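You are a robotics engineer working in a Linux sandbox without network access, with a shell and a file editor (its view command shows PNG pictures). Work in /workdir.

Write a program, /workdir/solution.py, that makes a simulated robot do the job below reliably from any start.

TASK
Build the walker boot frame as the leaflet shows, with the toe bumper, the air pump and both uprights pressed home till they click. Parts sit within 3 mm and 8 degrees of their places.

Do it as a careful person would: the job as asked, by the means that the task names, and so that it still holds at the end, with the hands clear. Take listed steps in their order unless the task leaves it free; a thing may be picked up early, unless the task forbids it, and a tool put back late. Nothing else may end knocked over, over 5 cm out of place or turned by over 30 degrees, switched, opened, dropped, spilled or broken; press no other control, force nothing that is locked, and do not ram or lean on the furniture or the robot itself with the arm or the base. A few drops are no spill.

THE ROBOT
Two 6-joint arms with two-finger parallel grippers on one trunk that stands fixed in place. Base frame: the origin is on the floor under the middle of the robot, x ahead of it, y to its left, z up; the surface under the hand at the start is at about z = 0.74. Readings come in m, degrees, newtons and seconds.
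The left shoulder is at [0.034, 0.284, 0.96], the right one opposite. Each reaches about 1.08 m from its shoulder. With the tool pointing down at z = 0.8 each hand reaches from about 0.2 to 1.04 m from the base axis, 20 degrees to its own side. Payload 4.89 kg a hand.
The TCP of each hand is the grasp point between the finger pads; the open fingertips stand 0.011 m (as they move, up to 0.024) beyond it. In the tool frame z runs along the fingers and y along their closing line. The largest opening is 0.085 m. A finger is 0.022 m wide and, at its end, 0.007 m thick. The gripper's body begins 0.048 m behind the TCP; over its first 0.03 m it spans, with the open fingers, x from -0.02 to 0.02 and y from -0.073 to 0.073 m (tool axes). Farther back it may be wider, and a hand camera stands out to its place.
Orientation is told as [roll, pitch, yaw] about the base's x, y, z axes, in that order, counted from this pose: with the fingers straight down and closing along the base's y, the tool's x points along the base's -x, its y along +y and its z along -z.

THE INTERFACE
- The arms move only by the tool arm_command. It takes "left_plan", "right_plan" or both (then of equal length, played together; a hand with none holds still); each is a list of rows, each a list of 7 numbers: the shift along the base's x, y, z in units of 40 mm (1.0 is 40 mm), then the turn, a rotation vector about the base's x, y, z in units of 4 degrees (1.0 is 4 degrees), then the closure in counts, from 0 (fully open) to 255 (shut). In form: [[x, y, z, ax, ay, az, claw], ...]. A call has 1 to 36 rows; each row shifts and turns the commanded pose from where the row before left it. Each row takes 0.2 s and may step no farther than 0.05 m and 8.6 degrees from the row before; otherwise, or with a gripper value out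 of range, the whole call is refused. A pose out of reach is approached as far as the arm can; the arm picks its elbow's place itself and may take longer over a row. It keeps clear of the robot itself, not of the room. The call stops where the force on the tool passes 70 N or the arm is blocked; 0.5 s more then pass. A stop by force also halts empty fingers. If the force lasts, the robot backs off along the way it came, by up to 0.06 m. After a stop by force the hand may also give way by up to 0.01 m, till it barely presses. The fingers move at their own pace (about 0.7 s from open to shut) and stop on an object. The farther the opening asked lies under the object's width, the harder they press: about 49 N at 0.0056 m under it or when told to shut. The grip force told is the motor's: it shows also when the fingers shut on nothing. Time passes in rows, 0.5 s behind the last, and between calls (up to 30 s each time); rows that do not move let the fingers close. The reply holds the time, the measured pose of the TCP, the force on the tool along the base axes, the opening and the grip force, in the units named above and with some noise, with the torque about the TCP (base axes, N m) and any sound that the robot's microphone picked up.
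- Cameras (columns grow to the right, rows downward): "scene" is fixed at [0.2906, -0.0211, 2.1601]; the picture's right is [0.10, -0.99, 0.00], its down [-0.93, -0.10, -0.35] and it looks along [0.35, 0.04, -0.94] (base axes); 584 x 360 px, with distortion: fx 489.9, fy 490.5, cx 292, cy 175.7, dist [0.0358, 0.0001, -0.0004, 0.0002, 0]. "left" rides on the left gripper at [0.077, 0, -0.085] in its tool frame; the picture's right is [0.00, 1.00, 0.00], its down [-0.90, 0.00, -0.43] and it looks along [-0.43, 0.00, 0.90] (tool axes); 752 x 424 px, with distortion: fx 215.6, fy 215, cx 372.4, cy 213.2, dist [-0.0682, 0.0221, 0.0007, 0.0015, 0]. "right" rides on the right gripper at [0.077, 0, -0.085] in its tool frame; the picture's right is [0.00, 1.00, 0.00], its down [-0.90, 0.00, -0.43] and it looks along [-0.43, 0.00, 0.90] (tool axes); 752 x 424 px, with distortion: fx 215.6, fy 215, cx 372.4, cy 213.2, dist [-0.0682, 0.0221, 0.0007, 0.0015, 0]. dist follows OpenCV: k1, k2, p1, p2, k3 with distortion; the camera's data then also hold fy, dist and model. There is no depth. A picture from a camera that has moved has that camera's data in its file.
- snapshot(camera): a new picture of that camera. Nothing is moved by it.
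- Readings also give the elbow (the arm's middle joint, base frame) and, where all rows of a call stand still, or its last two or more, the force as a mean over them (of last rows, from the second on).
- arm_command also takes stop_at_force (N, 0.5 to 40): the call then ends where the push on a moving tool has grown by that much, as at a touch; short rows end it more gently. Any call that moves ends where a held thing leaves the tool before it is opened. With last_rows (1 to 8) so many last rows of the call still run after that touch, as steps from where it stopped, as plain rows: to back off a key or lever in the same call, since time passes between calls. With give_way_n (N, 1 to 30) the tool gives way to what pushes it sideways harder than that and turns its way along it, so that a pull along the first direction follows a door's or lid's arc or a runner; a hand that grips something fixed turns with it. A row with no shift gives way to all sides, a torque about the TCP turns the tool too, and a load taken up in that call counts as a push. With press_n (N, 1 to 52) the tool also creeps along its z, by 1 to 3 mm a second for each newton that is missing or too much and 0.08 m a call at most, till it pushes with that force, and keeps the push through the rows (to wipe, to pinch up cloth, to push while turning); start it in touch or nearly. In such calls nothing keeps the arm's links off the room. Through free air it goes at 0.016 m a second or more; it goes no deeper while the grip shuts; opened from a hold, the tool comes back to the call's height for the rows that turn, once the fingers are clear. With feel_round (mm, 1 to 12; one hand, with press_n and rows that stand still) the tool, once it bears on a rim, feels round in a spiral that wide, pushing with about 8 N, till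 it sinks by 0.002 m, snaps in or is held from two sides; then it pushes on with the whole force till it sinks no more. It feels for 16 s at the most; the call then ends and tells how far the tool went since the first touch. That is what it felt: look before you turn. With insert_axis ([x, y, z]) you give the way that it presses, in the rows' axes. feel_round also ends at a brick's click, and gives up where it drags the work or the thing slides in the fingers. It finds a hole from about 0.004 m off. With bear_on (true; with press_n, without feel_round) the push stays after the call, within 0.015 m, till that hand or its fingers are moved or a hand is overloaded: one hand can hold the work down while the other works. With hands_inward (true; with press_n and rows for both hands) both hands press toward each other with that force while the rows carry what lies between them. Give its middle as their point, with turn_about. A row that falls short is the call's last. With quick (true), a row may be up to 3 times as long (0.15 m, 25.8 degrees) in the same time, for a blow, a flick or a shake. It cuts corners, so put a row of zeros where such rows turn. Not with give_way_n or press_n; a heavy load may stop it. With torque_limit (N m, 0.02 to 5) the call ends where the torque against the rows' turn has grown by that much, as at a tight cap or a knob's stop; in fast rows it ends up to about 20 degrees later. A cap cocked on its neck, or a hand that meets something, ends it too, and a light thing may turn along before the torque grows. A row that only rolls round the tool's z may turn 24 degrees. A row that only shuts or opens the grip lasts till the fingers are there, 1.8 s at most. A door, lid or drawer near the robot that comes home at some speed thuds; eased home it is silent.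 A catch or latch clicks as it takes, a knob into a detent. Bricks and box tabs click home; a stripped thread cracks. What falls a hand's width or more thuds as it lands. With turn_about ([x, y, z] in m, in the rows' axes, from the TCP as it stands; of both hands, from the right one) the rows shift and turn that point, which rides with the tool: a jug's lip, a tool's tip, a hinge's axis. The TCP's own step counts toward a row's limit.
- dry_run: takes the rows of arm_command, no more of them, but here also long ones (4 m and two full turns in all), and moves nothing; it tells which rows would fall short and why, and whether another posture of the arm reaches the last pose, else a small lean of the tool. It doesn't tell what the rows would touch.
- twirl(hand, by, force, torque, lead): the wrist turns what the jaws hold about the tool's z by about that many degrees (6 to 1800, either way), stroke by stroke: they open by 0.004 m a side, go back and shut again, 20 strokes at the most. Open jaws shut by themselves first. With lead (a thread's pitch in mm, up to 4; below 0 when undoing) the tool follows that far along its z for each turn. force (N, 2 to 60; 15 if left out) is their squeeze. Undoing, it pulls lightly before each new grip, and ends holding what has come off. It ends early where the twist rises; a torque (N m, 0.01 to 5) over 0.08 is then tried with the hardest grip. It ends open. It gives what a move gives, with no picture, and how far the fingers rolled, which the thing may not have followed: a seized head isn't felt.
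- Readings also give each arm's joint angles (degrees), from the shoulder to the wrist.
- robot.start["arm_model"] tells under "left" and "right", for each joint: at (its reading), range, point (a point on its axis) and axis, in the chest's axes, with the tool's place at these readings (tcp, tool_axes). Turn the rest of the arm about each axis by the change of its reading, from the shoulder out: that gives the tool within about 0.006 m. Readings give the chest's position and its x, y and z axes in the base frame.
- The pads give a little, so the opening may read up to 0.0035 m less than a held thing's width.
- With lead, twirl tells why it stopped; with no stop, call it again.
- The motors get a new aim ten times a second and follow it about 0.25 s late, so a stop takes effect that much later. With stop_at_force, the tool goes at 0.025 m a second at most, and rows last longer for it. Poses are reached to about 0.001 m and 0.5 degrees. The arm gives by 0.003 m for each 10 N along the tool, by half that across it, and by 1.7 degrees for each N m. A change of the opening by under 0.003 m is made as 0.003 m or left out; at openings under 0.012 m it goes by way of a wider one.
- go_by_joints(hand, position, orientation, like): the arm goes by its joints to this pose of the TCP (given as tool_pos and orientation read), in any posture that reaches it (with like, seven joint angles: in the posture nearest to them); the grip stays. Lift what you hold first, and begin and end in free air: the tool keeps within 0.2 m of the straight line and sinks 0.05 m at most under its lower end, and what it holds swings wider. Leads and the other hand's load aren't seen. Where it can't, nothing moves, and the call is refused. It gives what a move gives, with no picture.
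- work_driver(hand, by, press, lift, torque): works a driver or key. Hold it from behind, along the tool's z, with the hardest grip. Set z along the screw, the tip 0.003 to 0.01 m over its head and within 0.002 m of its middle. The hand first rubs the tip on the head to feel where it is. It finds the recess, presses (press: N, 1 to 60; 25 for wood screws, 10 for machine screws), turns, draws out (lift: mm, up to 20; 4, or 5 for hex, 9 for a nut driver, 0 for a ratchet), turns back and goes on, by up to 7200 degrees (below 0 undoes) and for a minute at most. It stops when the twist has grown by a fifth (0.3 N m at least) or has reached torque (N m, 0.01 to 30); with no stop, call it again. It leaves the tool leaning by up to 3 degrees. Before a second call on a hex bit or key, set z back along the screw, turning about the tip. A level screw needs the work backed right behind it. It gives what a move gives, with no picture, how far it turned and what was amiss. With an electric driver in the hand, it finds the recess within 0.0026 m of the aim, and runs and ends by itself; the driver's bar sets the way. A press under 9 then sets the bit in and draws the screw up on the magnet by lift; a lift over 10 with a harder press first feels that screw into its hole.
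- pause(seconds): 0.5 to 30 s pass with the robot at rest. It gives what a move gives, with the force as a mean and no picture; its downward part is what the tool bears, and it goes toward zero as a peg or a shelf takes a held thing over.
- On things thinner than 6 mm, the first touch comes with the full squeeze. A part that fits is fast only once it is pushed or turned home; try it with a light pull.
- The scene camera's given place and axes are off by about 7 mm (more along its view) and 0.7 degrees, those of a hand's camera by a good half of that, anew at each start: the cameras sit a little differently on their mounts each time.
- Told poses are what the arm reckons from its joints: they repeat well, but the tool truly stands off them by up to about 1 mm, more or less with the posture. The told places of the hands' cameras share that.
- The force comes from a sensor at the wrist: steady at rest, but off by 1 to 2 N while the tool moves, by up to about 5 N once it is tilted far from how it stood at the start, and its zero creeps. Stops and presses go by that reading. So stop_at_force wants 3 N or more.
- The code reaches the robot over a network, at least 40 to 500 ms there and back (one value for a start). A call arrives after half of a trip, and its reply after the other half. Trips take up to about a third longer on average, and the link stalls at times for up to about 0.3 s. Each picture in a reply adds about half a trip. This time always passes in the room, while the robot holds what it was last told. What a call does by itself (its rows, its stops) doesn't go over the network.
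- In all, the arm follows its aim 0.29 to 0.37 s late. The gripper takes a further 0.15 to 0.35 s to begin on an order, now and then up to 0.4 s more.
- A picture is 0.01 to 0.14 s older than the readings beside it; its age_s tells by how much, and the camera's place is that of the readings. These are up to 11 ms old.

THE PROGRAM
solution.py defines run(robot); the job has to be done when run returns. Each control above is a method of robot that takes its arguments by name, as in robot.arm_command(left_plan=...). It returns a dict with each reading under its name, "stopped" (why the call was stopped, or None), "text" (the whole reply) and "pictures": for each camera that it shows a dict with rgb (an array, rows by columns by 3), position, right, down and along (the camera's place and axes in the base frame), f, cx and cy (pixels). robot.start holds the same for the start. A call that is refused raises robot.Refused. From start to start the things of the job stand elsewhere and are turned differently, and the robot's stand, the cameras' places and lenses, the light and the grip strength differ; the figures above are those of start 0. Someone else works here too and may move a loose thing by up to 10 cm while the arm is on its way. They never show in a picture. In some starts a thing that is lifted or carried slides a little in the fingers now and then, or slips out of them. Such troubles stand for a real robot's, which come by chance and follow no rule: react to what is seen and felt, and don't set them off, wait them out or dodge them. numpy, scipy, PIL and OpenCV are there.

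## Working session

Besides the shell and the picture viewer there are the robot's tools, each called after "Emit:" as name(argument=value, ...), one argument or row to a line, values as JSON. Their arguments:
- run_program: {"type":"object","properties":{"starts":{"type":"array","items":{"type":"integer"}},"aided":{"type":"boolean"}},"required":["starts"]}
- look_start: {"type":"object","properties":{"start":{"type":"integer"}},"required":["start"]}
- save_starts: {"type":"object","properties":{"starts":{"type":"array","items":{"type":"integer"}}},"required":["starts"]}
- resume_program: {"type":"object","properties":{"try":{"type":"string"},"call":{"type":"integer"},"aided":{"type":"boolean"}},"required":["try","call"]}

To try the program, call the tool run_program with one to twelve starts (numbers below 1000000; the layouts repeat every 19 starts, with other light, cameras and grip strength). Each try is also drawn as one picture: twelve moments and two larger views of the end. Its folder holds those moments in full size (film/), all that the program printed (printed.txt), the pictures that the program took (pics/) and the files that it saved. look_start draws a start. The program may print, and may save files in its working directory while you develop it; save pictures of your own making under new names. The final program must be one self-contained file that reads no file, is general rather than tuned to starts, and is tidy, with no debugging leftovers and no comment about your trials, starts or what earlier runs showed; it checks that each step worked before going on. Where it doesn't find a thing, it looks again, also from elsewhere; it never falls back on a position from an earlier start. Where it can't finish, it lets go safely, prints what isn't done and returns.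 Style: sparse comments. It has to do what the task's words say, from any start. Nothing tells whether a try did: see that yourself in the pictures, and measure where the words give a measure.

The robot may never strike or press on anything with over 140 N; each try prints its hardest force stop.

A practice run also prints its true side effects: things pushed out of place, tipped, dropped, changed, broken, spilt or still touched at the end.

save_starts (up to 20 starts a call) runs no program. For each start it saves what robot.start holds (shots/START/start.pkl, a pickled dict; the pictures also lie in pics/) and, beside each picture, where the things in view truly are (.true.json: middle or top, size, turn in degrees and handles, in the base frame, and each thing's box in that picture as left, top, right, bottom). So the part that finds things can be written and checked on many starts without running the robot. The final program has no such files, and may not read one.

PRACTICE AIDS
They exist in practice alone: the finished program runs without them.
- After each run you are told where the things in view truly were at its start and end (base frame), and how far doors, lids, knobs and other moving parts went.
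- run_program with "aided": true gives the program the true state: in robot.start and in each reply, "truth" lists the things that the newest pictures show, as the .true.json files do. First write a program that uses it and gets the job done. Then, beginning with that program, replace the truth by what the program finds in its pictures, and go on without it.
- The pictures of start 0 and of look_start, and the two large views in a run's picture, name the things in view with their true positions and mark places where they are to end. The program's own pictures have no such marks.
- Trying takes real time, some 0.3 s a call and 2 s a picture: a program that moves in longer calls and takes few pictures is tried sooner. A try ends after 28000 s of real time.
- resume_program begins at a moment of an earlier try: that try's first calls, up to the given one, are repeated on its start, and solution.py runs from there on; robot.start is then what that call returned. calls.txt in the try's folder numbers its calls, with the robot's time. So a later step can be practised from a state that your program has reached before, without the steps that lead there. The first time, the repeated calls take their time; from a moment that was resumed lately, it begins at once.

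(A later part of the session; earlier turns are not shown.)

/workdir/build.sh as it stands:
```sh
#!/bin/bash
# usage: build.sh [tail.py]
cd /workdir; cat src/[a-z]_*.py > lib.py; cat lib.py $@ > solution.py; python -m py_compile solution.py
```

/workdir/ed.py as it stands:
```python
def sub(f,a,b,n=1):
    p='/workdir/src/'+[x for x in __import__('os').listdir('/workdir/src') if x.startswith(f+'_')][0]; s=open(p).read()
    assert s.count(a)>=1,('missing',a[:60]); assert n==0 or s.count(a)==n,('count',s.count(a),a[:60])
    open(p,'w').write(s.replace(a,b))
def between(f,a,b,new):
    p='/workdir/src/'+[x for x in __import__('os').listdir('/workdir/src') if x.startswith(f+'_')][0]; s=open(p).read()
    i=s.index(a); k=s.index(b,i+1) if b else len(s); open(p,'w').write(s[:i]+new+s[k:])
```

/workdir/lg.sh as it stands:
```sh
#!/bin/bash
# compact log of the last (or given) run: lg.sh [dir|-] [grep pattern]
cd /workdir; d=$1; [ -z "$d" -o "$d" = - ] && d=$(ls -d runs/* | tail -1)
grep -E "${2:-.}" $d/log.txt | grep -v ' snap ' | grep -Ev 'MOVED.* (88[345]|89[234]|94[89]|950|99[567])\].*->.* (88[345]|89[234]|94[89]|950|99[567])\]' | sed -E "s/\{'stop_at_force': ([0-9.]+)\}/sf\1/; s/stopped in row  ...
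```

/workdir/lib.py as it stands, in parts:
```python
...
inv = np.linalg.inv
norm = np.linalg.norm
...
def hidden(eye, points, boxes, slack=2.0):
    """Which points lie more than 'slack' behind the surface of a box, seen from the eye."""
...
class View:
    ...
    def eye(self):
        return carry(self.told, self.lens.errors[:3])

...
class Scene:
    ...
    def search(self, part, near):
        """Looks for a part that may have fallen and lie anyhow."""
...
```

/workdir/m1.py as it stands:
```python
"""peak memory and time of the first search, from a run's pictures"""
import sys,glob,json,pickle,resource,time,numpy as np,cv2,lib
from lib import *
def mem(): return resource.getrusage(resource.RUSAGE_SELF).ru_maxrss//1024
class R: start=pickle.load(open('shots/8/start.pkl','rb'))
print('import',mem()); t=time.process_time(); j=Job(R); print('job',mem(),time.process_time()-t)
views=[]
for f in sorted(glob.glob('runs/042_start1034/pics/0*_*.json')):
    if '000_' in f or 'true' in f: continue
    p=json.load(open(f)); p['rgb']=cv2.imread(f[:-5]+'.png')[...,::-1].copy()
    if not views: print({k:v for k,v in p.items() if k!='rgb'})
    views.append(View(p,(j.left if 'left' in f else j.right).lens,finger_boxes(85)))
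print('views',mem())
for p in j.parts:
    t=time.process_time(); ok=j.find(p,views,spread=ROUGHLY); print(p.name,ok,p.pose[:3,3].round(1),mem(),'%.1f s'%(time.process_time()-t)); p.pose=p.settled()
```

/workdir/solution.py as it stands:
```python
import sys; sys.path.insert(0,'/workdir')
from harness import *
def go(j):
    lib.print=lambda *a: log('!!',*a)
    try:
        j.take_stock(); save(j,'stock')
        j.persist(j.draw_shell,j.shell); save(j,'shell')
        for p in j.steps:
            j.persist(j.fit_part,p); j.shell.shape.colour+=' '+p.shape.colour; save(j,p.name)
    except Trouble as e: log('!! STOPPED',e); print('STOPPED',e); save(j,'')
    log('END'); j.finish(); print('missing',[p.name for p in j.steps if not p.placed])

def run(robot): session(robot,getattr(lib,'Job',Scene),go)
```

```bash
cd /workdir && grep -v ' snap ' runs/042_start1040/log.txt | awk '/>> fit_part insole/{n++} n>=1 && n<=2' | cut -c1-190 | grep -v 'fit\[' | head -90
```

```text
>> fit_part insole
>> pick left insole [97.0 0.0 21.6][180.0 0.0 180.0] 
#58 t132.3 L n6 [-106.5 -180.7 -64.4][0 0 -8] c48  -> [719.6 -68.0 829.0] F[1.2 0.2 0.1] T[-0.04 0.16 0.02] w69.5 g0.0   
   truth AT boot shell [953.0 128.0 787.0] -78/0
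#60 t134.6 L n1 [0.3 0.9 -37.2][-0 0 -0] c48 {'stop_at_force': 5} -> [720.3 -66.0 791.4] F[1.7 0.4 0.0] T[-0.06 0.24 0.03] w69.5 g0.2   
#62 t135.9 L n1 [-0.3 -0.5 -12.4][0 -0 -0] c48 {'stop_at_force': 5} -> [720.0 -67.5 780.1] F[1.0 0.4 0.7] T[-0.06 0.13 0.03] w69.5 g0.1   
#63 t138.5 L n3 [0.0 0.0 0.0][0 0 0] c96  -> [719.4 -67.4 781.4] F[1.4 -1.1 3.5] T[0.04 0.22 0.03] w53.5 g3.0   
#64 t139.8 L n3 [0.0 0.0 0.0][0 0 0] c96  -> [719.4 -67.4 781.4] F[1.5 -1.2 3.7] T[0.06 0.24 0.02] w53.5 g2.8   
#65 t140.7 L n1 [0.0 0.0 25.0][0 0 0] c96  -> [720.0 -66.6 805.0] F[0.5 0.1 -0.4] T[0.00 0.07 0.01] w53.2 g2.0   
   truth held foam insole in tool [-3.0 0.2 18.9] mine [-3.5 0.0 18.5] yaw-86.0 tilt0
#67 t143.1 L n10 [175.9 144.1 58.6][0 -0 8] c96  -> [858.5 51.3 894.0] F[0.0 0.0 0.2] T[-0.01 -0.03 0.02] w52.5 g0.1 LEFT-TOOL {'heard': 'thud'} 
!! Trouble: the left arm was stopped: stopped in row 9 (left hand): the held thing left the tool; the commanded pose is now the measured one.
>> recover 
#68 t144.0 L n1 [0.0 0.0 30.0][0 0 0] c96  -> [858.5 51.9 923.5] F[1.3 0.0 -0.3] T[-0.02 0.18 0.01] w52.5 g0.1   
   truth AT foam insole [811.0 -16.0 748.0] -88/6
#70 t145.8 L n3 [0.0 0.0 0.0][0 0 0] c48  -> [858.3 51.7 924.2] F[0.6 0.0 0.1] T[-0.02 0.08 0.01] w69.5 g0.1   
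>> check_shell 
#71 t149.2 L n13 [-35.5 16.0 157.4][-6 -11 90] c75  -> [823.0 67.7 1081.4] F[-0.1 0.6 0.7] T[-0.09 -0.03 0.02] w60.5 g0.0   
#73 t152.1 L n10 [35.5 76.4 0.4][-2 1 -70] c75  -> [859.1 143.7 1081.2] F[0.5 0.2 0.3] T[-0.03 0.07 0.02] w60.5 g0.0   
>> locate shell 
#75 t155.0 L n9 [3.6 -63.7 -137.6][1 -1 60] c75  -> [862.3 80.7 944.0] F[0.6 0.3 0.3] T[-0.02 0.10 0.04] w60.5 g0.0   
   find shell v[76] [954.0 127.3 739.3][0.1 -0.1 -78.8]
>> retrieve insole
>> search insole 
#77 t156.8 L n2 [-0.1 -31.8 2.4][-0 10 -0] c75  -> [861.9 48.4 946.8] F[0.2 -0.1 0.2] T[0.03 0.02 0.01] w60.5 g0.0   
#79 t159.3 L n3 [-24.4 2.7 -81.9][-0 0 0] c75  -> [837.4 51.2 864.4] F[0.8 0.2 0.7] T[-0.04 0.10 0.03] w60.5 g0.1   
#81 t161.1 L n5 [-53.5 0.0 2.1][-0 -30 -0] c75  -> [783.6 51.4 867.3] F[1.2 0.0 0.5] T[-0.01 0.16 0.08] w60.5 g0.1   
#83 t163.8 L n9 [11.8 20.3 -1.0][-3 2 -60] c75  -> [796.2 71.2 866.3] F[0.0 0.1 -0.5] T[-0.08 -0.02 0.05] w60.5 g0.0   
#85 t166.5 L n9 [23.1 0.1 0.2][-0 3 -60] c75  -> [818.9 72.1 866.4] F[-0.1 -0.2 -0.6] T[-0.07 0.04 -0.01] w60.5 g0.1   
>> work_out insole   
<< work_out [807.6 84.9 743.9][-6.1 -0.1 -88.7] sup0.91 n1219
>> shell_place 
<< shell_place [905.0 110.0 740.0][0.0 0.0 -78.0]
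>> pick left shell [-47.0 -61.0 97.4][180.0 0.0 180.0] 
#87 t189.1 L n9 [66.3 89.5 20.0][31 -7 39] c138  -> [885.6 161.6 886.1] F[0.6 -0.1 0.0] T[0.01 0.08 0.01] w39.5 g0.1   
#89 t191.4 L n1 [-1.4 0.1 -36.6][0 -0 0] c138 {'stop_at_force': 5} -> [884.3 161.8 849.5] F[1.2 -0.3 0.8] T[0.05 0.19 0.03] w39.5 g0.0   
#91 t192.8 L n1 [-0.1 -0.1 -12.7][0 -0 -0] c138 {'stop_at_force': 5} -> [884.0 161.9 837.1] F[0.7 -0.4 0.7] T[0.06 0.07 0.04] w39.5 g0.0   
#92 t194.4 L n3 [0.0 0.0 0.0][0 0 0] c222  -> [883.9 162.2 837.2] F[-0.2 1.2 2.2] T[0.05 0.33 0.04] w19.2 g33.6   
#93 t195.3 L n1 [0.0 0.0 3.0][0 0 0] c222  -> [883.8 161.6 838.4] F[0.6 -0.3 -2.6] T[0.13 0.25 0.04] w18.7 g34.1   
#94 t197.0 L n5 [-47.8 -17.5 2.3][-0 -0 1] c222  -> [836.3 144.6 842.5] F[0.8 0.9 -4.6] T[0.03 0.43 0.03] w18.7 g33.8   
#95 t198.1 L n1 [0.0 0.0 -3.0][0 0 0] c222  -> [836.2 143.9 839.5] F[0.8 -0.6 -4.2] T[0.23 0.42 0.04] w18.7 g33.8   
#96 t199.8 L n3 [0.0 0.0 0.0][0 0 0] c138  -> [836.2 143.9 839.4] F[0.2 0.0 0.4] T[0.00 0.03 0.01] w39.5 g0.1   
#97 t200.9 L n2 [0.0 0.0 55.0][0 0 0] c138  -> [836.5 144.0 894.9] F[0.6 0.5 -0.1] T[-0.07 0.07 0.01] w39.5 g0.1   
   truth AT boot shell [905.0 112.0 788.0] -78/0
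>> fit_part insole
>> relay insole  
>> pick right insole [108.6 0.0 24.6][180.0 -30.0 180.0] 
#99 t205.0 L n14 [-275.8 336.5 105.1][-0 0 78] c138  -> [560.4 480.5 999.4] F[0.8 -0.3 0.9] T[0.06 0.11 0.01] w39.5 g0.2   
#100 t209.1 R n17 [258.1 456.1 -182.0][29 29 -85] c42  -> [817.4 -23.6 819.3] F[1.2 0.4 -0.2] T[-0.04 0.11 0.08] w71.2 g0.0   
#102 t211.4 R n1 [-3.8 0.4 -38.2][-0 0 -0] c42 {'stop_at_force': 5} -> [813.0 -23.5 780.8] F[1.2 0.5 -0.5] T[-0.03 0.13 0.08] w71.2 g0.0   
#104 t212.8 R n1 [-1.2 0.1 -12.5][-0 -0 0] c42 {'stop_at_force': 5} -> [812.1 -23.3 768.2] F[1.2 0.1 -0.1] T[-0.03 0.13 0.10] w71.2 g0.0   
#105 t215.6 R n3 [0.0 0.0 0.0][0 0 0] c100  -> [812.5 -23.0 767.9] F[1.4 -0.1 0.0] T[0.02 0.08 0.07] w52.5 g0.6 LEFT-TOOL  
#106 t216.8 R n3 [0.0 0.0 0.0][0 0 0] c100  -> [812.4 -23.0 767.9] F[1.5 0.1 -0.4] T[0.00 0.10 0.07] w52.5 g0.0   
#107 t218.1 R n3 [0.0 0.0 0.0][0 0 0] c100  -> [812.4 -23.0 767.9] F[1.8 0.2 -0.2] T[0.01 0.10 0.08] w52.5 g0.3   
#108 t219.0 R n1 [0.0 0.0 25.0][0 0 0] c100  -> [812.6 -23.1 792.8] F[0.6 1.1 -0.4] T[-0.11 0.04 0.05] w52.5 g0.1   
   truth held foam insole in tool [-19.3 -2.9 45.6] mine [-3.5 0.0 21.4] yaw-84.0 tilt0
   truth AT boot upright [661.0 206.0 761.0] 2/90
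   truth AT boot upright [737.0 209.0 761.0] 2/90
   truth AT boot parts board [704.0 60.0 749.0] -88/0
!! Trouble: the insole is not in the fingers.
>> recover 
#110 t220.0 R n1 [0.0 0.0 30.0][0 0 0] c100  -> [812.2 -23.2 822.6] F[0.5 0.3 -0.8] T[0.00 0.06 0.03] w52.5 g0.2   
   truth AT foam insole [805.0 -17.0 744.0] -84/0
#112 t222.0 R n3 [0.0 0.0 0.0][0 0 0] c42  -> [812.3 -23.1 822.6] F[0.5 0.5 -1.0] T[-0.01 0.07 0.04] w71.2 g0.0   
>> check_shell 
#113 t226.2 R n16 [-252.9 -457.6 177.6][-29 -29 85] c42  -> [559.7 -480.6 1000.1] F[0.9 0.0 0.3] T[-0.01 0.12 -0.01] w71.2 g0.0   
#114 t229.7 L n14 [272.8 -381.6 82.5][1 -10 10] c75  -> [833.1 98.4 1081.1] F[0.4 0.1 0.4] T[-0.06 0.06 0.04] w60.5 g0.0   
#116 t232.5 L n10 [35.3 76.9 0.6][-2 1 -70] c75  -> [868.8 175.7 1081.9] F[0.0 -0.2 1.1] T[0.03 0.01 0.02] w60.5 g0.1   
>> retrieve insole
>> search insole 
#118 t236.2 L n13 [-308.3 304.7 -81.8][5 9 60] c75  -> [560.0 480.4 1000.9] F[0.6 0.0 0.2] T[0.02 0.06 0.05] w60.5 g0.0   
#119 t240.3 R n17 [254.0 464.5 -53.4][-0 0 0] c75  -> [814.1 -16.0 947.1] F[0.4 0.3 0.1] T[-0.05 0.01 0.01] w60.5 g0.0   
#121 t242.3 R n3 [11.3 60.1 -83.5][0 -0 0] c75  -> [825.0 44.1 863.5] F[0.1 0.5 0.5] T[-0.09 0.03 0.00] w60.5 g0.0   
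#123 t244.6 R n7 [-53.9 0.4 2.1][0 -30 -0] c75  -> [771.1 44.4 866.1] F[1.3 -0.2 0.5] T[0.02 0.16 0.03] w60.5 g0.2   
#125 t247.2 R n9 [12.1 20.5 0.1][-3 2 -60] c75  -> [783.2 64.6 865.5] F[0.1 0.8 0.7] T[-0.06 0.03 -0.03] w60.5 g0.2   
#127 t250.6 R n13 [12.1 -112.2 -52.5][72 18 -29] c75  -> [794.7 -47.5 812.9] F[1.4 0.7 -0.5] T[-0.05 0.10 0.15] w60.5 g0.0   
>> work_out insole   
<< work_out [795.2 84.7 738.4][0.0 0.0 -84.6] sup0.88 n1143
```

```bash
cd /workdir && export OMP_NUM_THREADS=1 && python - <<'E'
from ed import *
between('a','def hidden(',None,'''def hidden(eye, points, boxes, slack=2.0):
    """Which points lie more than 'slack' behind the surface of a box, seen from the eye."""
    into, behind = inv(boxes), []
    start = (into[:, :3, :3] @ eye + into[:, :3, 3])[..., None]
    for sights in np.array_split(points - eye, len(points) // 300 + 1):
        rays = into[:, :3, :3] @ sights.T + 1e-12
        low, high = (-1 - start) / rays, (1 - start) / rays
        enter, leave = np.minimum(low, high).max(1), np.maximum(low, high).min(1)
        behind.append(((enter < leave) & (leave > 0) & (enter < 1 - slack / norm(sights, axis=1))).any(0))
    return np.concatenate(behind)


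''')
E
./build.sh; python m1.py | tail -18
```

```text
views 168
shell True [907.1  80.7 738.4] 169 3.0 s
leaflet True [1037.  -349.8  741.3] 170 1.9 s
insole True [713.6  12.2 757. ] 172 1.9 s
green wedge True [822.3 505.  737.2] 189 2.0 s
yellow wedge True [954.8 473.8 738. ] 200 2.2 s
red wedge True [690.  502.1 736.8] 226 2.5 s
pump True [846.9 315.3 736.9] 227 0.6 s
bumper True [ 895.1 -177.9  736.9] 227 2.9 s
far upright True [744.6  88.6 752.1] 227 1.7 s
near upright True [675.1  83.7 758.7] 227 1.6 s
far wide guide True [ 796.8 -395.9  733.5] 232 1.5 s
near wide guide True [ 663.2 -291.4  731.2] 232 1.5 s
far narrow guide True [ 838.2 -294.4  735.9] 232 1.3 s
near narrow guide True [ 773.4 -280.6  734.6] 232 1.3 s
far tip True [ 968.6 -324.   730.2] 232 1.0 s
near tip True [ 903.8 -271.7  733. ] 232 1.0 s
board True [705.1  41.9 734.7] 232 1.2 s
```

```bash
cd /workdir && for s in 1033 1035 1036 1037 1041 1042 1043 1045; do echo == $s; W=120 ./lg.sh runs/042_start$s '!!|>> (secure|pat_down|relay|lay_aside|search)|<< (seated False|work_out)|slid by|Error|cpu' | sed 's/stopped in row.*held thing left.*/SLIP/'| uniq; done
```

```text
== 1033
!! Trouble: the shell is not where it was.
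 slid by [-4.6 -0.1 24.3 0.1 -0.1 -0.2]
!! Trouble: the insole is not in the fingers.
>> search insole 
<< work_out [715.1 -17.3 765.3][-180.0 0.1 -93.2] sup0.88 n1227
>> relay insole 
!! Trouble: there is no way to take the insole.
>> search insole 
<< work_out [715.2 -17.2 765.2][180.0 0.1 -93.3] sup0.92 n1230
>> relay insole 
!! Trouble: there is no way to take the insole.
>> search insole 
<< work_out [715.2 -17.2 765.1][180.0 0.1 -93.2] sup0.92 n1225
>> relay insole 
!! Trouble: there is no way to take the insole.
>> search insole 
<< work_out [715.1 -17.3 757.3][0 0.1 -93.3] sup0.92 n1220
 slid by [1.9 0.3 2.2 0.1 -1.3 -0.3]
!! Trouble: the left arm was stopped: SLIP
>> search near upright 
<< work_out [682.4 61.4 760.6][0 0.1 86.4] sup0.78 n947
>> relay far narrow guide 
>> relay near narrow guide 
>> relay far tip 
>> relay near tip 
cpu 169.824327182
== 1035
!! Trouble: the yellow wedge is not where it was.
>> search yellow wedge 
<< work_out [941.5 382.6 740.2][0 0.1 -93.9] sup0.86 n689
>> relay far wide guide 
>> relay far narrow guide 
>> relay far tip 
>> relay near tip 
cpu 86.931453972
== 1036
<< seated False
>> pat_down left green wedge
>> relay far narrow guide 
>> secure near upright 
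!! An upright was pressed again, but no click was heard.
>> relay far tip 
>> relay near tip 
cpu 77.38922383299999
== 1037
>> relay far wide guide 
>> relay far narrow guide 
>> relay near narrow guide 
>> relay far tip 
>> relay near tip 
cpu 80.611899493
== 1041
 slid by [-1.0 -0.1 23.6 0 -0.3 -0.2]
!! Trouble: the insole is not in the fingers.
>> search insole 
<< work_out [722.8 -2.2 757.0][0 -0.1 -84.2] sup0.86 n1117
>> relay far narrow guide 
>> relay near narrow guide 
>> relay far tip 
>> relay near tip 
!! Trouble: there is no way to take the near tip.
>> search near tip 
<< work_out [1079.9 -498.7 749.2][90.0 0 176.3] sup0.54 n169
<< work_out [1098.9 -499.8 747.7][-90.0 0 -2.6] sup0.40 n212
<< work_out [1080.2 -490.4 740.4][0 0 -2.7] sup0.39 n213
<< work_out [994.9 -209.6 738.8][0 0 -102.7] sup0.61 n323
>> relay near tip 
cpu 153.595488066
== 1042
!! Trouble: the left arm was stopped: SLIP
>> search near upright 
<< work_out [780.8 64.4 760.2][180.0 0.1 88.5] sup0.76 n709
!! Trouble: the near wide guide does not go home.
>> relay near narrow guide 
>> relay far tip 
!! Trouble: the far tip is not where it was.
>> search far tip 
<< work_out [837.1 -337.5 740.9][0 0.0 -78.4] sup0.68 n330
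>> relay far tip 
>> relay near tip 
cpu 103.744888351
== 1043
>> relay far wide guide 
!! Trouble: the near wide guide does not go home.
>> relay far narrow guide 
>> relay near narrow guide 
>> relay far tip 
>> relay near tip 
cpu 79.487835507
== 1045
>> relay near narrow guide 
>> relay far tip 
>> relay near tip 
>> secure near upright 
cpu 76.234859871
```

```bash
cd /workdir && for s in 1033 1041 1035; do echo == $s; W=170 ./lg.sh runs/042_start$s | awk '/>> fit_part insole/{n++} n==1' | head -17; done
```

```text
== 1033
>> fit_part insole
>> pick left insole [97.0 0 21.6][180.0 0 180.0] 
#67 t158.1 L n7 [-114.4 -222.5 -65.0][0 1 -15] c48 -> [711.7 -109.7 829.3] F[0.3 0.1 -0.4] w69.6 g0.0 
 fit[refit] insole v[68] sup0.91 n200 tinge1.00 d[0.02 0.25 -0.55 0.06 0.11 0.03 0] [716.9 -12.6 757.5][-0.1 0.1 -93.1]
#69 t160.7 L n1 [-0.2 0.2 -37.4] c48 sf5 -> [711.2 -109.2 792.2] F[0.2 0.2 0.3] w69.6 g0.0 
 fit[refit] insole v[68, 70] sup0.90 n366 tinge1.00 d[-0.01 -0.07 -0.44 0.13 0.04 0 0] [716.9 -12.6 757.8][0 0.1 -93.1]
#71 t162.3 L n1 [0 0.1 -12.8] c48 sf5 -> [711.4 -109.3 779.4] F[0.1 0.4 0.4] w69.6 g0.1 
#72 t164.9 L n3 [0 0.0 0] c96 -> [711.3 -109.0 780.5] F[-0.4 0.4 2.8] w54.0 g2.5 
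#73 t166.3 L n3 [0 0.0 0] c96 -> [711.3 -109.0 780.5] F[-0.4 0.6 3.1] w54.0 g2.7 
#74 t167.5 L n1 [0 0.0 25.0] c96 -> [711.1 -108.8 804.7] F[0.1 0.2 -0.3] w53.2 g0.1 LEFT-TOOL 
 truth held foam insole in tool [-8.1 -0.1 42.7] mine [-3.9 0 17.8] yaw-93.0 tilt0
 fit[grip] insole v[75] sup0.21 n140 tinge1.00 d[-0.72 0.09 1.67 0.05 -0.31 0.10 -0.02] [716.9 -12.7 781.1][0.1 -0.1 -93.1]
 fit[SLID] insole v[75] sup0.87 n134 tinge1.00 d[0.99 -0.08 18.74 0.02 7.99 -0.15 0.07] [716.2 -16.5 758.9][0.1 0.2 -92.9]
 slid by [-4.6 -0.1 24.3 0.1 -0.1 -0.2]
!! Trouble: the insole is not in the fingers.
>> recover 
#76 t169.1 L n1 [0 0.0 30.0] c96 -> [711.1 -108.8 835.3] F[0.1 0.5 0.2] w53.2 g0.1 
== 1041
>> fit_part insole
>> pick left insole [97.0 0 21.6][180.0 0 180.0] 
#88 t200.0 L n7 [-91.7 -211.0 -65.1][0 0 -6] c48 -> [734.7 -98.3 829.0] F[0.2 -0.4 0.3] w69.6 g0.1 
 fit[refit] insole v[89] sup0.94 n202 tinge1.00 d[-0.17 -0.10 -1.15 0.11 0 0.03 0] [725.0 -1.5 757.0][0 0.1 -84.5]
#90 t202.4 L n1 [-0.6 0.4 -37.6] c48 sf5 -> [734.1 -98.0 791.6] F[0 -0.6 0.1] w69.6 g0.1 
 fit[refit] insole v[89, 91] sup0.92 n352 tinge1.00 d[0.01 -0.03 -1.13 0.13 -0.03 0 0] [725.0 -1.6 757.1][0 0.1 -84.5]
#92 t203.8 L n1 [-0.3 0 -12.9] c48 sf5 -> [733.4 -97.7 779.1] F[0 -0.4 0.3] w69.6 g0.1 
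#93 t206.3 L n3 [0 0.0 0] c96 -> [733.8 -98.0 780.0] F[-0.2 0 2.8] w54.0 g2.4 
#94 t207.6 L n3 [0 0.0 0] c96 -> [733.8 -98.0 780.0] F[-0.3 -0.3 2.9] w54.0 g2.8 
#95 t209.4 L n1 [0 0.0 25.0] c96 -> [733.4 -97.7 803.8] F[0 0.0 -0.3] w52.8 g0.1 LEFT-TOOL 
 truth held foam insole in tool [-5.1 -0.4 41.7] mine [-4.2 0 18.1] yaw-84.0 tilt0
 fit[grip] insole v[96] sup0.24 n126 tinge1.00 d[-0.18 -0.10 2.32 0.05 1.84 -0.17 -0.02] [724.7 -1.5 782.6][0 1.9 -84.7]
 fit[SLID] insole v[96] sup0.93 n129 tinge1.00 d[-2.33 -0.04 19.28 0 8.47 0.02 0.05] [724.7 -2.6 757.6][0 -0.2 -84.6]
 slid by [-1.0 -0.1 23.6 0 -0.3 -0.2]
!! Trouble: the insole is not in the fingers.
>> recover 
#97 t210.6 L n1 [0 0.0 30.0] c96 -> [733.2 -97.7 833.7] F[0.2 -0.7 -0.3] w52.8 g0.1 
== 1035
>> fit_part insole
>> pick left insole [97.0 0 21.6][180.0 0 180.0] 
#58 t144.2 L n7 [-109.6 -211.6 -64.5][0 0 -11] c48 -> [715.3 -99.3 829.3] F[0 0.0 0.4] w69.6 g0.0 
 fit[refit] insole v[59] sup0.93 n194 tinge1.00 d[0.11 0.08 0.54 0.05 0.02 0.02 0] [713.9 -2.2 758.6][0 0 -88.9]
#60 t147.0 L n1 [0.7 -0.5 -37.7] c48 sf5 -> [716.5 -99.4 791.4] F[0.3 -0.3 1.0] w69.6 g0.0 
 fit[refit] insole v[59, 61] sup0.92 n339 tinge1.00 d[0.03 0.07 0.50 0.02 0.01 0.01 0] [713.9 -2.2 758.5][0 0 -88.9]
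#62 t148.7 L n1 [0 0.4 -11.5] c48 sf5 -> [716.7 -99.3 780.3] F[0.7 -0.3 0.5] w69.6 g0.0 
#63 t151.1 L n3 [0 0.0 0] c96 -> [716.9 -98.8 779.9] F[0.8 0.1 -0.1] w54.5 g1.6 LEFT-TOOL 
#64 t152.5 L n3 [0 0.0 0] c96 -> [716.9 -98.8 779.8] F[0.8 0.1 0.2] w54.0 g1.6 
#65 t154.0 L n3 [0 0.0 0] c96 -> [716.8 -98.9 779.8] F[0.8 0.1 0] w54.0 g2.4 
#66 t155.0 L n1 [0 0.0 25.0] c96 -> [716.9 -98.9 805.0] F[0.4 -0.1 0.2] w54.0 g2.3 
 truth held foam insole in tool [-3.1 1.4 18.1] mine [-3.8 0 17.9] yaw-89.0 tilt0
 fit[grip] insole v[67] sup0.75 n113 tinge1.00 d[-0.04 0.20 0.42 -0.18 0.34 0.21 -0.03] [714.7 -1.8 783.2][0 0.3 -89.0]
#68 t158.6 L n11 [178.2 176.8 57.3][-0 -0 11] c96 -> [895.1 78.4 862.1] F[0.2 -0.1 0] w54.0 g2.2 
>> aim left insole
#69 t159.7 L n1 [0 -0.5 0.2] c96 sf8 -> [895.6 77.4 861.9] F[0.4 0.2 0.1] w54.0 g1.6 
 truth held foam insole in tool [-2.7 1.5 18.0] mine [-3.8 0.2 18.3] yaw-78.0 tilt0
```

```bash
cd /workdir && grep -n "heard" runs/042_start1036/log.txt | sed -E 's/ L n.*-> / L /; s/ R n.*-> / R /' | cut -c1-150; W=150 ./lg.sh runs/042_start1036 | grep -B22 -A22 '>> secure' | grep -v 'fit\['
```

```text
332:#174 t283.0 L [865.1 225.3 831.8] F[-4.9 3.6 29.1] T[-0.07 0.16 0.01] w37.4 g46.7  {'heard': 'snap'} other[-3 -2 29]
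390:#212 t332.8 R [922.4 -66.0 811.8] F[-3.6 -0.7 31.1] T[-0.09 0.17 -0.01] w32.0 g46.6  {'heard': 'snap'} other[-5 2 34]
437:#240 t376.7 L [932.6 133.6 916.0] F[-3.4 -2.2 18.0] T[0.31 -0.13 -0.04] w37.8 g46.6  {'heard': 'snap'} 
482:#266 t412.1 L [813.1 108.8 916.0] F[-4.2 -0.9 18.6] T[0.31 -0.19 0.02] w37.8 g46.1  {'heard': 'snap'} 
533:#295 t455.9 L [939.9 156.6 963.3] F[-1.8 1.0 1.6] T[0.02 -0.21 0.13] w16.0 g32.0 TOUCH {'heard': 'pop'} 
534:#296 t456.8 L [940.8 158.6 966.3] F[-2.3 0.7 -0.1] T[-0.06 -0.29 0.19] w16.0 g31.6  {'heard': 'snap'} 
535:#297 t458.1 L [939.8 158.7 951.8] F[-1.8 0.7 0.2] T[-0.01 -0.25 0.15] w16.0 g32.0  {'heard': 'pop'} 
536:#298 t461.3 L [940.5 158.8 898.1] F[-2.2 0.6 1.5] T[0.03 -0.30 0.19] w16.0 g31.8 TOUCH {'heard': 'snap'} 
710:#387 t612.6 L [821.5 134.7 1024.0] F[-2.3 0.9 0.0] T[-0.01 -0.27 0.20] w16.0 g33.1 TOUCH {'heard': 'pop'} 
711:#388 t613.6 L [820.5 134.2 1030.7] F[-2.6 0.6 0.0] T[0.02 -0.27 0.21] w16.0 g33.5  {'heard': 'snap'} 
714:#391 t617.4 L [821.0 134.8 1023.3] F[-2.5 1.1 0.5] T[0.02 -0.28 0.23] w16.0 g33.6 TOUCH {'heard': 'pop'} 
715:#392 t618.5 L [822.3 134.4 1030.8] F[-2.8 0.7 0.3] T[0.02 -0.32 0.27] w16.0 g33.3  {'heard': 'snap'} 
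716:#393 t619.8 L [822.1 134.8 1024.0] F[-2.7 0.7 0.6] T[0.05 -0.29 0.23] w16.0 g33.0 TOUCH {'heard': 'pop'} 
717:#394 t620.8 L [823.0 135.4 1031.3] F[-2.9 0.6 0.4] T[0.03 -0.30 0.23] w16.0 g33.9  {'heard': 'snap'} 
718:#395 t622.1 L [822.8 135.4 1016.2] F[-2.7 0.8 0.8] T[0.10 -0.31 0.26] w16.0 g33.8  {'heard': 'pop'} 
735:#405 t641.8 L [825.5 111.4 1023.3] F[-3.5 -0.6 23.7] T[0.05 0.01 -0.01] w0.0 g37.1  {'heard': 'snap'} 
738:#408 t644.6 L [825.8 111.5 1023.7] F[0.1 -0.4 1.0] T[0.04 0.03 0.00] w0.0 g36.8  {'heard': 'pop'} 
763:#430 t666.9 L [938.3 135.2 1046.7] F[-1.1 -0.9 0.1] T[0.15 -0.11 0.04] w0.0 g35.1  {'heard': 'pop'} 
764:!! An upright was pressed again, but no click was heard.
>> slide_in left near narrow guide 
#386 t611.3 L n1 [0 -1.7 -10.0] c231 sf3.5 -> [821.5 134.4 1031.2] F[-2.6 0.9 1.1] w16.0 g33.6 
#387 t612.6 L n1 [-0.1 0.1 -14.7] c231 sf3.5 -> [821.5 134.7 1024.0] F[-2.3 0.9 0] w16.0 g33.1 TOUCH {'heard': 'pop'} 
#388 t613.6 L n1 [-0.8 -0.1 6.8] c231 sf3.5 -> [820.5 134.2 1030.7] F[-2.6 0.6 0] w16.0 g33.5 {'heard': 'snap'} 
#389 t615.0 L n1 [0.1 0.2 -14.4] c231 sf3.5 -> [820.3 134.3 1024.1] F[-2.1 0.7 0.7] w16.0 g33.2 TOUCH 
#390 t616.1 L n1 [0.6 0.3 6.7] c231 sf3.5 -> [821.2 135.1 1031.2] F[-2.4 0.5 0.7] w16.0 g33.3 
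#391 t617.4 L n1 [-0.1 -0.2 -14.7] c231 sf3.5 -> [821.0 134.8 1023.3] F[-2.5 1.1 0.5] w16.0 g33.6 TOUCH {'heard': 'pop'} 
#392 t618.5 L n1 [1.2 0.1 7.5] c231 sf3.5 -> [822.3 134.4 1030.8] F[-2.8 0.7 0.3] w16.0 g33.3 {'heard': 'snap'} 
#393 t619.8 L n1 [0 0.2 -14.5] c231 sf3.5 -> [822.1 134.8 1024.0] F[-2.7 0.7 0.6] w16.0 g33.0 TOUCH {'heard': 'pop'} 
#394 t620.8 L n1 [0.7 0.2 6.8] c231 sf3.5 -> [823.0 135.4 1031.3] F[-2.9 0.6 0.4] w16.0 g33.9 {'heard': 'snap'} 
#395 t622.1 L n1 [0 -0.2 -14.7] c231 sf3.5 -> [822.8 135.4 1016.2] F[-2.7 0.8 0.8] w16.0 g33.8 {'heard': 'pop'} 
#396 t625.3 L n2 [0.2 -0.2 -56.4] c231 sf3.5 -> [823.5 135.1 962.6] F[-2.9 1.0 2.0] w16.0 g32.8 TOUCH 
<< slide_in -0.2307331684173573
#397 t627.1 L n3 [0 0.0 0] c171 -> [823.5 135.2 962.6] F[-2.7 0.7 1.3] w28.1 g0.1 
#398 t628.2 L n2 [-6.1 28.8 34.1] c171 -> [816.6 163.4 997.0] F[-2.6 0.6 1.2] w28.1 g0.0 
 truth AT narrow strap guide [828.0 112.0 949.0] -78/0
>> seated near narrow guide 
<< seated True
>> secure near upright 
#400 t633.0 R n19 [-204.6 -555.7 -131.0][-9 32 -33] c12 -> [561.4 -479.4 1002.4] F[-0.1 0.4 0.6] w80.7 g0.0 
#401 t636.9 L n16 [9.3 -52.1 52.1][36 39 82] c255 -> [825.8 111.4 1048.5] F[-0.5 -0.2 0] w0.0 g36.2 
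#402 t639.0 L n1 [0.2 0 -30.7] c255 sf4 -> [825.7 111.4 1023.4] F[-0.6 0.1 1.4] w0.0 g36.7 TOUCH 
>> press_home left 
#403 t640.0 L n1 [0 0.1 -4.5] c255 -> [825.7 111.3 1023.4] F[-0.7 -0.3 7.4] w0.0 g36.8 
#404 t640.9 L n1 [0 0 -4.5] c255 -> [825.7 111.4 1023.3] F[-0.6 0.1 16.3] w0.0 g36.8 
#405 t641.8 L n1 [0 0.1 -4.5] c255 -> [825.5 111.4 1023.3] F[-3.5 -0.6 23.7] w0.0 g37.1 {'heard': 'snap'} 
#406 t642.7 L n1 [-0.4 0 6.0] c255 -> [825.2 111.1 1023.4] F[-1.8 0 15.2] w0.0 g36.8 
#407 t643.7 L n1 [-0.3 0 6.0] c255 -> [825.1 111.1 1023.7] F[-1.0 -0.3 4.5] w0.0 g37.3 
#408 t644.6 L n1 [-0.1 0 2.0] c255 -> [825.8 111.5 1023.7] F[0.1 -0.4 1.0] w0.0 g36.8 {'heard': 'pop'} 
<< press_home False
#409 t645.5 L n1 [0 0.0 25.0] c255 -> [825.1 110.8 1048.3] F[-0.2 -0.2 -0.5] w0.0 g35.5 
#410 t647.0 L n4 [112.3 23.2 3.2][4 -20 -0] c255 -> [938.1 134.7 1052.6] F[-1.5 -0.6 -0.3] w0.0 g36.4 
#411 t649.3 L n1 [-0.7 -0.7 -32.1] c255 sf4 -> [936.7 134.2 1022.8] F[-1.0 -0.3 0.9] w0.0 g36.0 TOUCH 
>> press_home left 
#412 t650.2 L n1 [0.9 0.2 -4.3] c255 -> [937.0 134.3 1022.7] F[-2.1 -1.0 6.4] w0.0 g36.8 
#413 t651.1 L n1 [0.6 0 -4.2] c255 -> [938.0 134.5 1022.4] F[-2.4 0.4 12.0] w0.0 g37.0 
#414 t652.0 L n1 [0.5 0.4 -4.2] c255 -> [938.3 134.8 1022.3] F[-1.9 -1.2 18.4] w0.0 g36.3 
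#415 t653.0 L n1 [0.7 0 -4.2] c255 -> [938.9 134.5 1022.1] F[-1.7 0.2 25.7] w0.0 g36.6 
#416 t653.9 L n1 [0.7 0.3 -4.2] c255 -> [940.3 135.1 1022.0] F[-1.8 1.2 31.4] w0.0 g37.1 
#417 t654.8 L n1 [0.7 0.5 -4.2] c255 -> [941.0 135.5 1022.0] F[-0.8 -0.2 36.4] w0.0 g36.4 
#418 t655.7 L n1 [1.0 0.2 -4.2] c255 -> [941.9 135.8 1021.7] F[-0.8 -0.2 41.9] w0.0 g37.2 
```

```bash
cd /workdir && cat > q1.py <<'E'
import re,glob,sys
for d in sorted(glob.glob('runs/0[34]*')):
    if int(d[5:8])<int(sys.argv[1]): continue
    try: L=open(d+'/log.txt').read().split('\n')
    except: continue
    part=ph='';out=[];last=None
    for l in L:
        if l.startswith('>> fit_part'): part=l[12:]
        elif l.startswith('>>'): ph=l.split()[1]
        m=re.search(r"heard': '(.*?)'",l)
        if m and ('pop' in m[1] or 'snap' in m[1] and ('guide' in part or 'tip' in part)):
            F=re.search(r'F\[(.*?)\]',l)[1].split()
            tag=(part,ph)
            out.append((f'| {part}/{ph} {l.split()[0]} ' if tag!=last else '')+m[1]+'(%.0f)'%float(F[2])); last=tag
    if out: print(d[5:],' '.join(out))
E
python q1.py 30
```

```text
032_start1009 | near narrow guide/slide_in #442 pop(1) snap(2) | far tip/slide_in #481 pop(2) snap(2) | near tip/slide_in #520 pop(2) snap(3)
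032_start1030 | near wide guide/slide_in #342 pop(1) snap(2) pop(1) snap(2) | near tip/slide_in #491 pop(1) snap(1) pop(1) | near tip/press_home #503 snap(22)
036_start1016 | near wide guide/slide_in #393 pop(2) snap(0) pop(1) snap(1) pop(0) snap(2) | near narrow guide/slide_in #475 pop(1) | near narrow guide/secure #481 snap(2) | near tip/slide_in #554 pop(0) | near tip/press_home #564 snap(24)
036_start1017 | far tip/slide_in #436 pop(0) snap(0)
036_start1021 | far tip/slide_in #412 pop(-2) snap(-2)
036_start1022 | far narrow guide/slide_in #359 pop(1) snap(2) | near narrow guide/slide_in #397 pop(0) snap(0) pop(-0) | near narrow guide/press_home #423 snap(24) | far tip/slide_in #462 pop(1) snap(1)
038_start1023 | far tip/slide_in #433 pop(-1) snap(-1)
038_start1024 | near narrow guide/slide_in #408 pop(1) snap(3)
038_start1028 | near narrow guide/slide_in #405 pop(1) snap(2)
038_start1029 | near wide guide/slide_in #349 pop(0) snap(-1) | far tip/slide_in #448 pop(-1) snap(-2)
042_start1036 | far wide guide/slide_in #295 pop(2) snap(-0) pop(0) snap(2) | near narrow guide/slide_in #387 pop(0) snap(0) pop(0) snap(0) pop(1) snap(0) pop(1) | near narrow guide/press_home #405 snap(24) pop(1) pop(0)
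042_start1037 | near narrow guide/slide_in #421 pop(2) snap(1) | near tip/slide_in #500 pop(2) snap(3)
042_start1041 | near wide guide/slide_in #370 pop(-2) snap(-1)
042_start1042 | near narrow guide/slide_in #413 pop(0) snap(-0) pop(0) snap(2) | far tip/slide_in #472 pop(1) snap(2) | near tip/slide_in #510 pop(-0) snap(-0)
042_start1043 | near wide guide/slide_in #349 pop(2) snap(1)
042_start1045 | near tip/slide_in #464 pop(1) snap(0) pop(0) | near tip/press_home #478 snap(26)
```

```bash
cd /workdir && cat > q2.py <<'E'
import re,glob,sys
for d in sorted(glob.glob('runs/03[68]*')+glob.glob('runs/04[2-9]*')):
    try: L=open(d+'/log.txt').read().split('\n')
    except: continue
    out=[];n=0;pk=None
    for i,l in enumerate(L):
        if l.startswith('>> pick'):
            pk=' '.join(l.split('[')[0].split()[3:]); n+=1; i0=i
            if pk=='insole':
                C=[x for x in L[i:i+22] if ' n3 [0.0 0.0 0.0]' in x]
                if C: out.append('ins(z%s Fz%s %s)'%(re.search(r'-> \[\S+ \S+ (\S+)\]',C[-1])[1],re.search(r'F\[\S+ \S+ (\S+)\]',C[-1])[1],re.search(r' (g[\d.]+)',C[-1])[1]))
        if 'LEFT-TOOL' in l and ' n3 [0.0 0.0 0.0]' not in l: out.append(f'SLIP#{n}:{pk}'+('@lift' if '[0.0 0.0 25.0]' in l else ''))
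        if 'slid by' in l: out.append(f'slid#{n}:{pk[-8:]}')
    print(d[5:],' '.join(out))
E
python q2.py
```

```text
036_start1014 ins(z779.2 Fz0.2 g0.1) ins(z779.0 Fz0.6 g11.2) SLIP#3:insole@lift slid#3:insole ins(z780.1 Fz3.8 g3.1) SLIP#7:red wedge SLIP#15:far narrow guide
036_start1015 ins(z781.7 Fz5.7 g7.3) SLIP#2:insole@lift slid#2:insole ins(z781.0 Fz2.9 g2.4) slid#10: upright SLIP#10:near upright SLIP#14:near wide guide
036_start1016 ins(z778.6 Fz0.3 g4.6) SLIP#9:near upright SLIP#13:near wide guide
036_start1017 ins(z780.9 Fz3.6 g4.1)
036_start1018 ins(z779.9 Fz-0.2 g0.1) ins(z781.1 Fz2.6 g2.1) SLIP#3:insole slid#3:insole ins(z882.3 Fz-1.3 g0.0) SLIP#4:insole ins(z817.7 Fz-0.1 g0.0) ins(z819.0 Fz2.2 g1.9) SLIP#7:green wedge SLIP#20:near narrow guide slid#23:ow guide
036_start1019 ins(z780.3 Fz2.8 g1.9) SLIP#9:near upright slid#10: upright SLIP#10:near upright SLIP#18:near narrow guide SLIP#19:near narrow guide SLIP#24:near narrow guide
036_start1021 ins(z779.3 Fz0.7 g2.2)
036_start1022 ins(z779.2 Fz1.3 g2.2) slid#15:ow guide SLIP#19:near tip slid#20:near tip
038_start1023 ins(z782.9 Fz1.2 g3.8)
038_start1024 ins(z779.1 Fz0.1 g2.3) SLIP#18:far tip slid#21:far tip slid#26:far tip
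038_start1025 ins(z780.8 Fz2.4 g3.5)
038_start1026 ins(z779.0 Fz-0.9 g2.1)
038_start1028 ins(z780.5 Fz0.4 g1.5)
038_start1029 ins(z780.3 Fz1.0 g4.0)
038_start1031 ins(z779.8 Fz0.0 g2.2)
038_start1032 
042_start1033 ins(z835.2 Fz0.0 g0.0) SLIP#3:insole@lift slid#3:insole ins(z781.1 Fz2.7 g2.9) slid#10: upright SLIP#11:near upright
042_start1034 
042_start1035 ins(z779.8 Fz0.0 g2.4)
042_start1036 ins(z781.1 Fz2.6 g2.7)
042_start1037 ins(z780.8 Fz1.3 g2.3)
042_start1038 
042_start1040 ins(z924.2 Fz0.1 g0.1) SLIP#2:insole ins(z767.9 Fz-0.2 g0.3)
042_start1041 ins(z833.7 Fz-0.5 g0.0) SLIP#2:insole@lift slid#2:insole ins(z779.6 Fz3.4 g3.1)
042_start1042 ins(z780.8 Fz1.6 g1.9) SLIP#9:near upright
042_start1043 ins(z781.2 Fz3.3 g3.3)
042_start1044 
042_start1045 ins(z779.3 Fz1.4 g2.4)
```

```bash
cd /workdir && for r in 036_start1015 036_start1016 036_start1019 042_start1033 042_start1042 042_start1035; do echo == $r; W=190 ./lg.sh runs/$r | awk '/>> fit_part near upright/{n++} n==1' | grep -v 'fit\[refit' | sed -n '2p;6,12p' | grep -v Trouble; done; echo; echo == far; W=190 ./lg.sh runs/042_start1042 | awk '/>> fit_part far upright/{n++} n==1' | grep -v 'fit\[refit' | sed -n '2p;6,12p'
```

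```text
== 036_start1015
>> pick left near upright [131.2 0 13.0][180.0 -45.0 180.0] 
#274 t506.2 L n3 [0 0.0 0] c165 -> [747.0 215.7 773.9] F[0.3 -0.8 -0.1] w38.1 g40.8 
#275 t507.4 L n1 [0 0.0 25.0] c165 -> [746.8 215.6 799.7] F[-0.7 -0.3 -1.1] w38.1 g1.5 
 truth held boot upright in tool [-10.3 0.8 43.9] mine [8.4 0 25.6] yaw1.0 tilt90
 fit[grip] far upright v[276] sup0.41 n122 tinge0.96 d[-1.35 0.64 0.82 0.11 0.12 -0.34 -0.08] [748.4 84.5 785.0][-0.1 -0.1 90.6]
 fit[SLID] far upright v[276] sup0.75 n120 tinge0.99 d[-5.23 -0.13 3.98 0.12 1.05 -0.06 -0.01] [750.7 84.1 759.4][-0.4 -3.0 91.3]
 slid by [-14.5 0 15.1 0.7 -2.8 -0.7]
#277 t509.1 L n26 [47.6 -108.6 201.7][71 -63 -59] c165 -> [747.8 215.1 806.1] F[-0.3 -0.7 -0.8] w30.0 g0.0 LEFT-TOOL 
== 036_start1016
>> pick left near upright [131.2 0 13.0][180.0 -45.0 180.0] 
#242 t437.8 L n3 [0 0.0 0] c165 -> [672.7 200.4 773.4] F[-1.2 0.9 1.1] w37.9 g39.8 
#243 t438.9 L n1 [0 0.0 25.0] c165 -> [672.5 200.3 798.1] F[-1.0 0.6 -0.3] w37.9 g40.2 
 truth held boot upright in tool [9.0 0.1 25.3] mine [8.1 0 25.6] yaw1.0 tilt90
 fit[grip] far upright v[244] sup0.87 n120 tinge1.00 d[-0.12 -0.02 0.57 -0.08 0.51 -0.04 -0.01] [675.7 69.6 785.0][0 0.1 91.2]
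#245 t442.3 L n27 [140.9 -89.4 200.4][73 -66 -57] c165 -> [684.4 194.7 1011.2] F[-0.9 0.7 1.2] w30.0 g0.1 LEFT-TOOL {'heard': 'thud'} 
>> recover 
== 036_start1019
>> pick left near upright [131.2 0 13.0][180.0 -45.0 180.0] 
#238 t448.6 L n3 [0 0.0 0] c165 -> [758.0 206.6 773.8] F[1.7 -0.4 -0.9] w38.1 g32.1 
#239 t449.8 L n1 [0 0.0 25.0] c165 -> [758.9 206.2 798.5] F[0.9 0.1 -2.5] w38.1 g31.7 
 truth held boot upright in tool [7.7 -0.3 26.3] mine [8.1 0 25.4] yaw0.0 tilt90
 fit[grip] far upright v[240] sup0.77 n122 tinge0.99 d[-0.36 0.29 0.09 0.23 -0.12 -0.24 -0.01] [758.0 76.0 785.2][-0.1 -0.3 89.8]
#241 t453.3 L n27 [55.0 -95.8 199.0][71 -67 -57] c165 -> [759.7 201.5 1016.3] F[1.2 -0.1 -1.3] w29.1 g0.0 LEFT-TOOL {'heard': 'thud'} 
>> recover 
== 042_start1033
>> pick left near upright [131.2 0 13.0][180.0 -45.0 180.0] 
#336 t631.8 L n1 [0.3 -0.3 -11.5] c105 sf5 -> [689.6 192.8 774.0] F[-1.1 -1.3 1.2] w49.9 g0.0 
#337 t634.5 L n3 [0 0.0 0] c165 -> [689.6 192.9 774.4] F[-1.4 -1.4 1.8] w37.9 g44.4 
#338 t635.5 L n1 [0 0.0 25.0] c165 -> [689.5 192.9 798.9] F[-1.4 -0.8 -0.2] w37.9 g44.0 
 truth held boot upright in tool [8.9 0.4 27.0] mine [8.0 0 26.1] yaw-3.0 tilt90
 fit[grip] far upright v[339] sup0.72 n122 tinge0.99 d[0.63 0.18 0.05 0.11 -0.26 -0.46 -0.01] [682.9 61.3 785.9][0.3 -0.4 87.1]
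#340 t637.2 L n20 [123.2 -83.3 199.6][69 -69 -55] c165 -> [701.0 186.9 847.8] F[-0.8 -0.9 0.7] w27.1 g0.1 LEFT-TOOL 
== 042_start1042
>> pick left near upright [131.2 0 13.0][180.0 -45.0 180.0] 
#241 t393.3 L n1 [-0.2 -0.1 -12.7] c105 sf5 -> [777.9 189.4 772.8] F[-0.1 0.3 0.4] w50.0 g0.1 
#242 t395.8 L n3 [0 0.0 0] c165 -> [777.9 189.5 772.9] F[-1.2 0.9 2.1] w38.1 g49.8 
#243 t396.7 L n1 [0 0.0 25.0] c165 -> [777.6 189.6 798.3] F[0 -0.6 -0.9] w38.1 g49.9 
 truth held boot upright in tool [8.3 0.4 24.3] mine [8.3 0 25.5] yaw-1.0 tilt90
 fit[grip] far upright v[244] sup0.88 n124 tinge0.99 d[-0.22 0.48 0.77 0.05 0.05 -0.09 0] [776.6 57.1 786.1][-0.2 0.2 89.8]
#245 t398.5 L n21 [46.5 -78.6 198.8][73 -67 -55] c165 -> [779.7 182.2 872.6] F[0.6 -0.3 0.3] w29.9 g0.4 LEFT-TOOL 
== 042_start1035
>> pick left near upright [131.2 0 13.0][180.0 -45.0 180.0] 
#271 t463.9 L n1 [0 -0.3 -11.8] c105 sf5 -> [671.7 200.4 774.5] F[-0.2 -1.1 1.2] w49.9 g0.1 
#272 t466.4 L n3 [0 0.0 0] c165 -> [671.7 200.5 774.5] F[-0.2 -1.4 1.6] w37.9 g43.4 
#273 t467.6 L n1 [0 0.0 25.0] c165 -> [671.2 200.2 799.2] F[0 -1.1 -0.7] w37.9 g43.5 
 truth held boot upright in tool [7.8 -1.0 25.9] mine [8.1 0 26.2] yaw1.0 tilt90
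 fit[grip] far upright v[274] sup0.84 n122 tinge1.00 d[-0.07 0.21 0.46 0.05 0.03 0.20 0] [673.3 68.8 786.5][-0.2 0 91.2]
#275 t473.2 L n21 [142.4 -90.2 198.8][73 -66 -58] c165 -> [813.3 110.4 998.3] F[1.3 -1.6 -2.6] w37.9 g42.5 
>> aim left near upright

== far
>> pick left far upright [131.2 0 13.0][180.0 -45.0 180.0] 
#214 t355.9 L n1 [-0.9 -0.5 -37.6] c105 sf5 -> [702.0 190.3 786.7] F[0.4 0.1 0.3] w50.8 g0.1 
#216 t357.4 L n1 [-0.1 -0.1 -12.6] c105 sf5 -> [701.5 189.6 774.0] F[1.0 -0.1 0.9] w50.8 g0.0 
#217 t359.8 L n3 [0 0.0 0] c165 -> [701.5 189.5 774.3] F[0.3 0.3 2.4] w38.1 g50.2 
#218 t360.8 L n1 [0 0.0 25.0] c165 -> [701.7 189.4 798.9] F[0.5 -0.2 -1.4] w38.1 g50.2 
 truth held boot upright in tool [6.4 0.5 24.3] mine [7.2 0 25.8] yaw0.0 tilt90
 fit[grip] far upright v[219] sup0.89 n124 tinge0.99 d[-0.23 0.44 0.49 0.23 0.45 -0.26 0] [701.2 57.8 785.2][-0.1 0.1 89.9]
#220 t365.9 L n20 [238.7 -49.9 198.7][73 -67 -54] c165 -> [940.1 139.6 998.1] F[-0.7 -0.6 -1.6] w38.1 g50.1 
```

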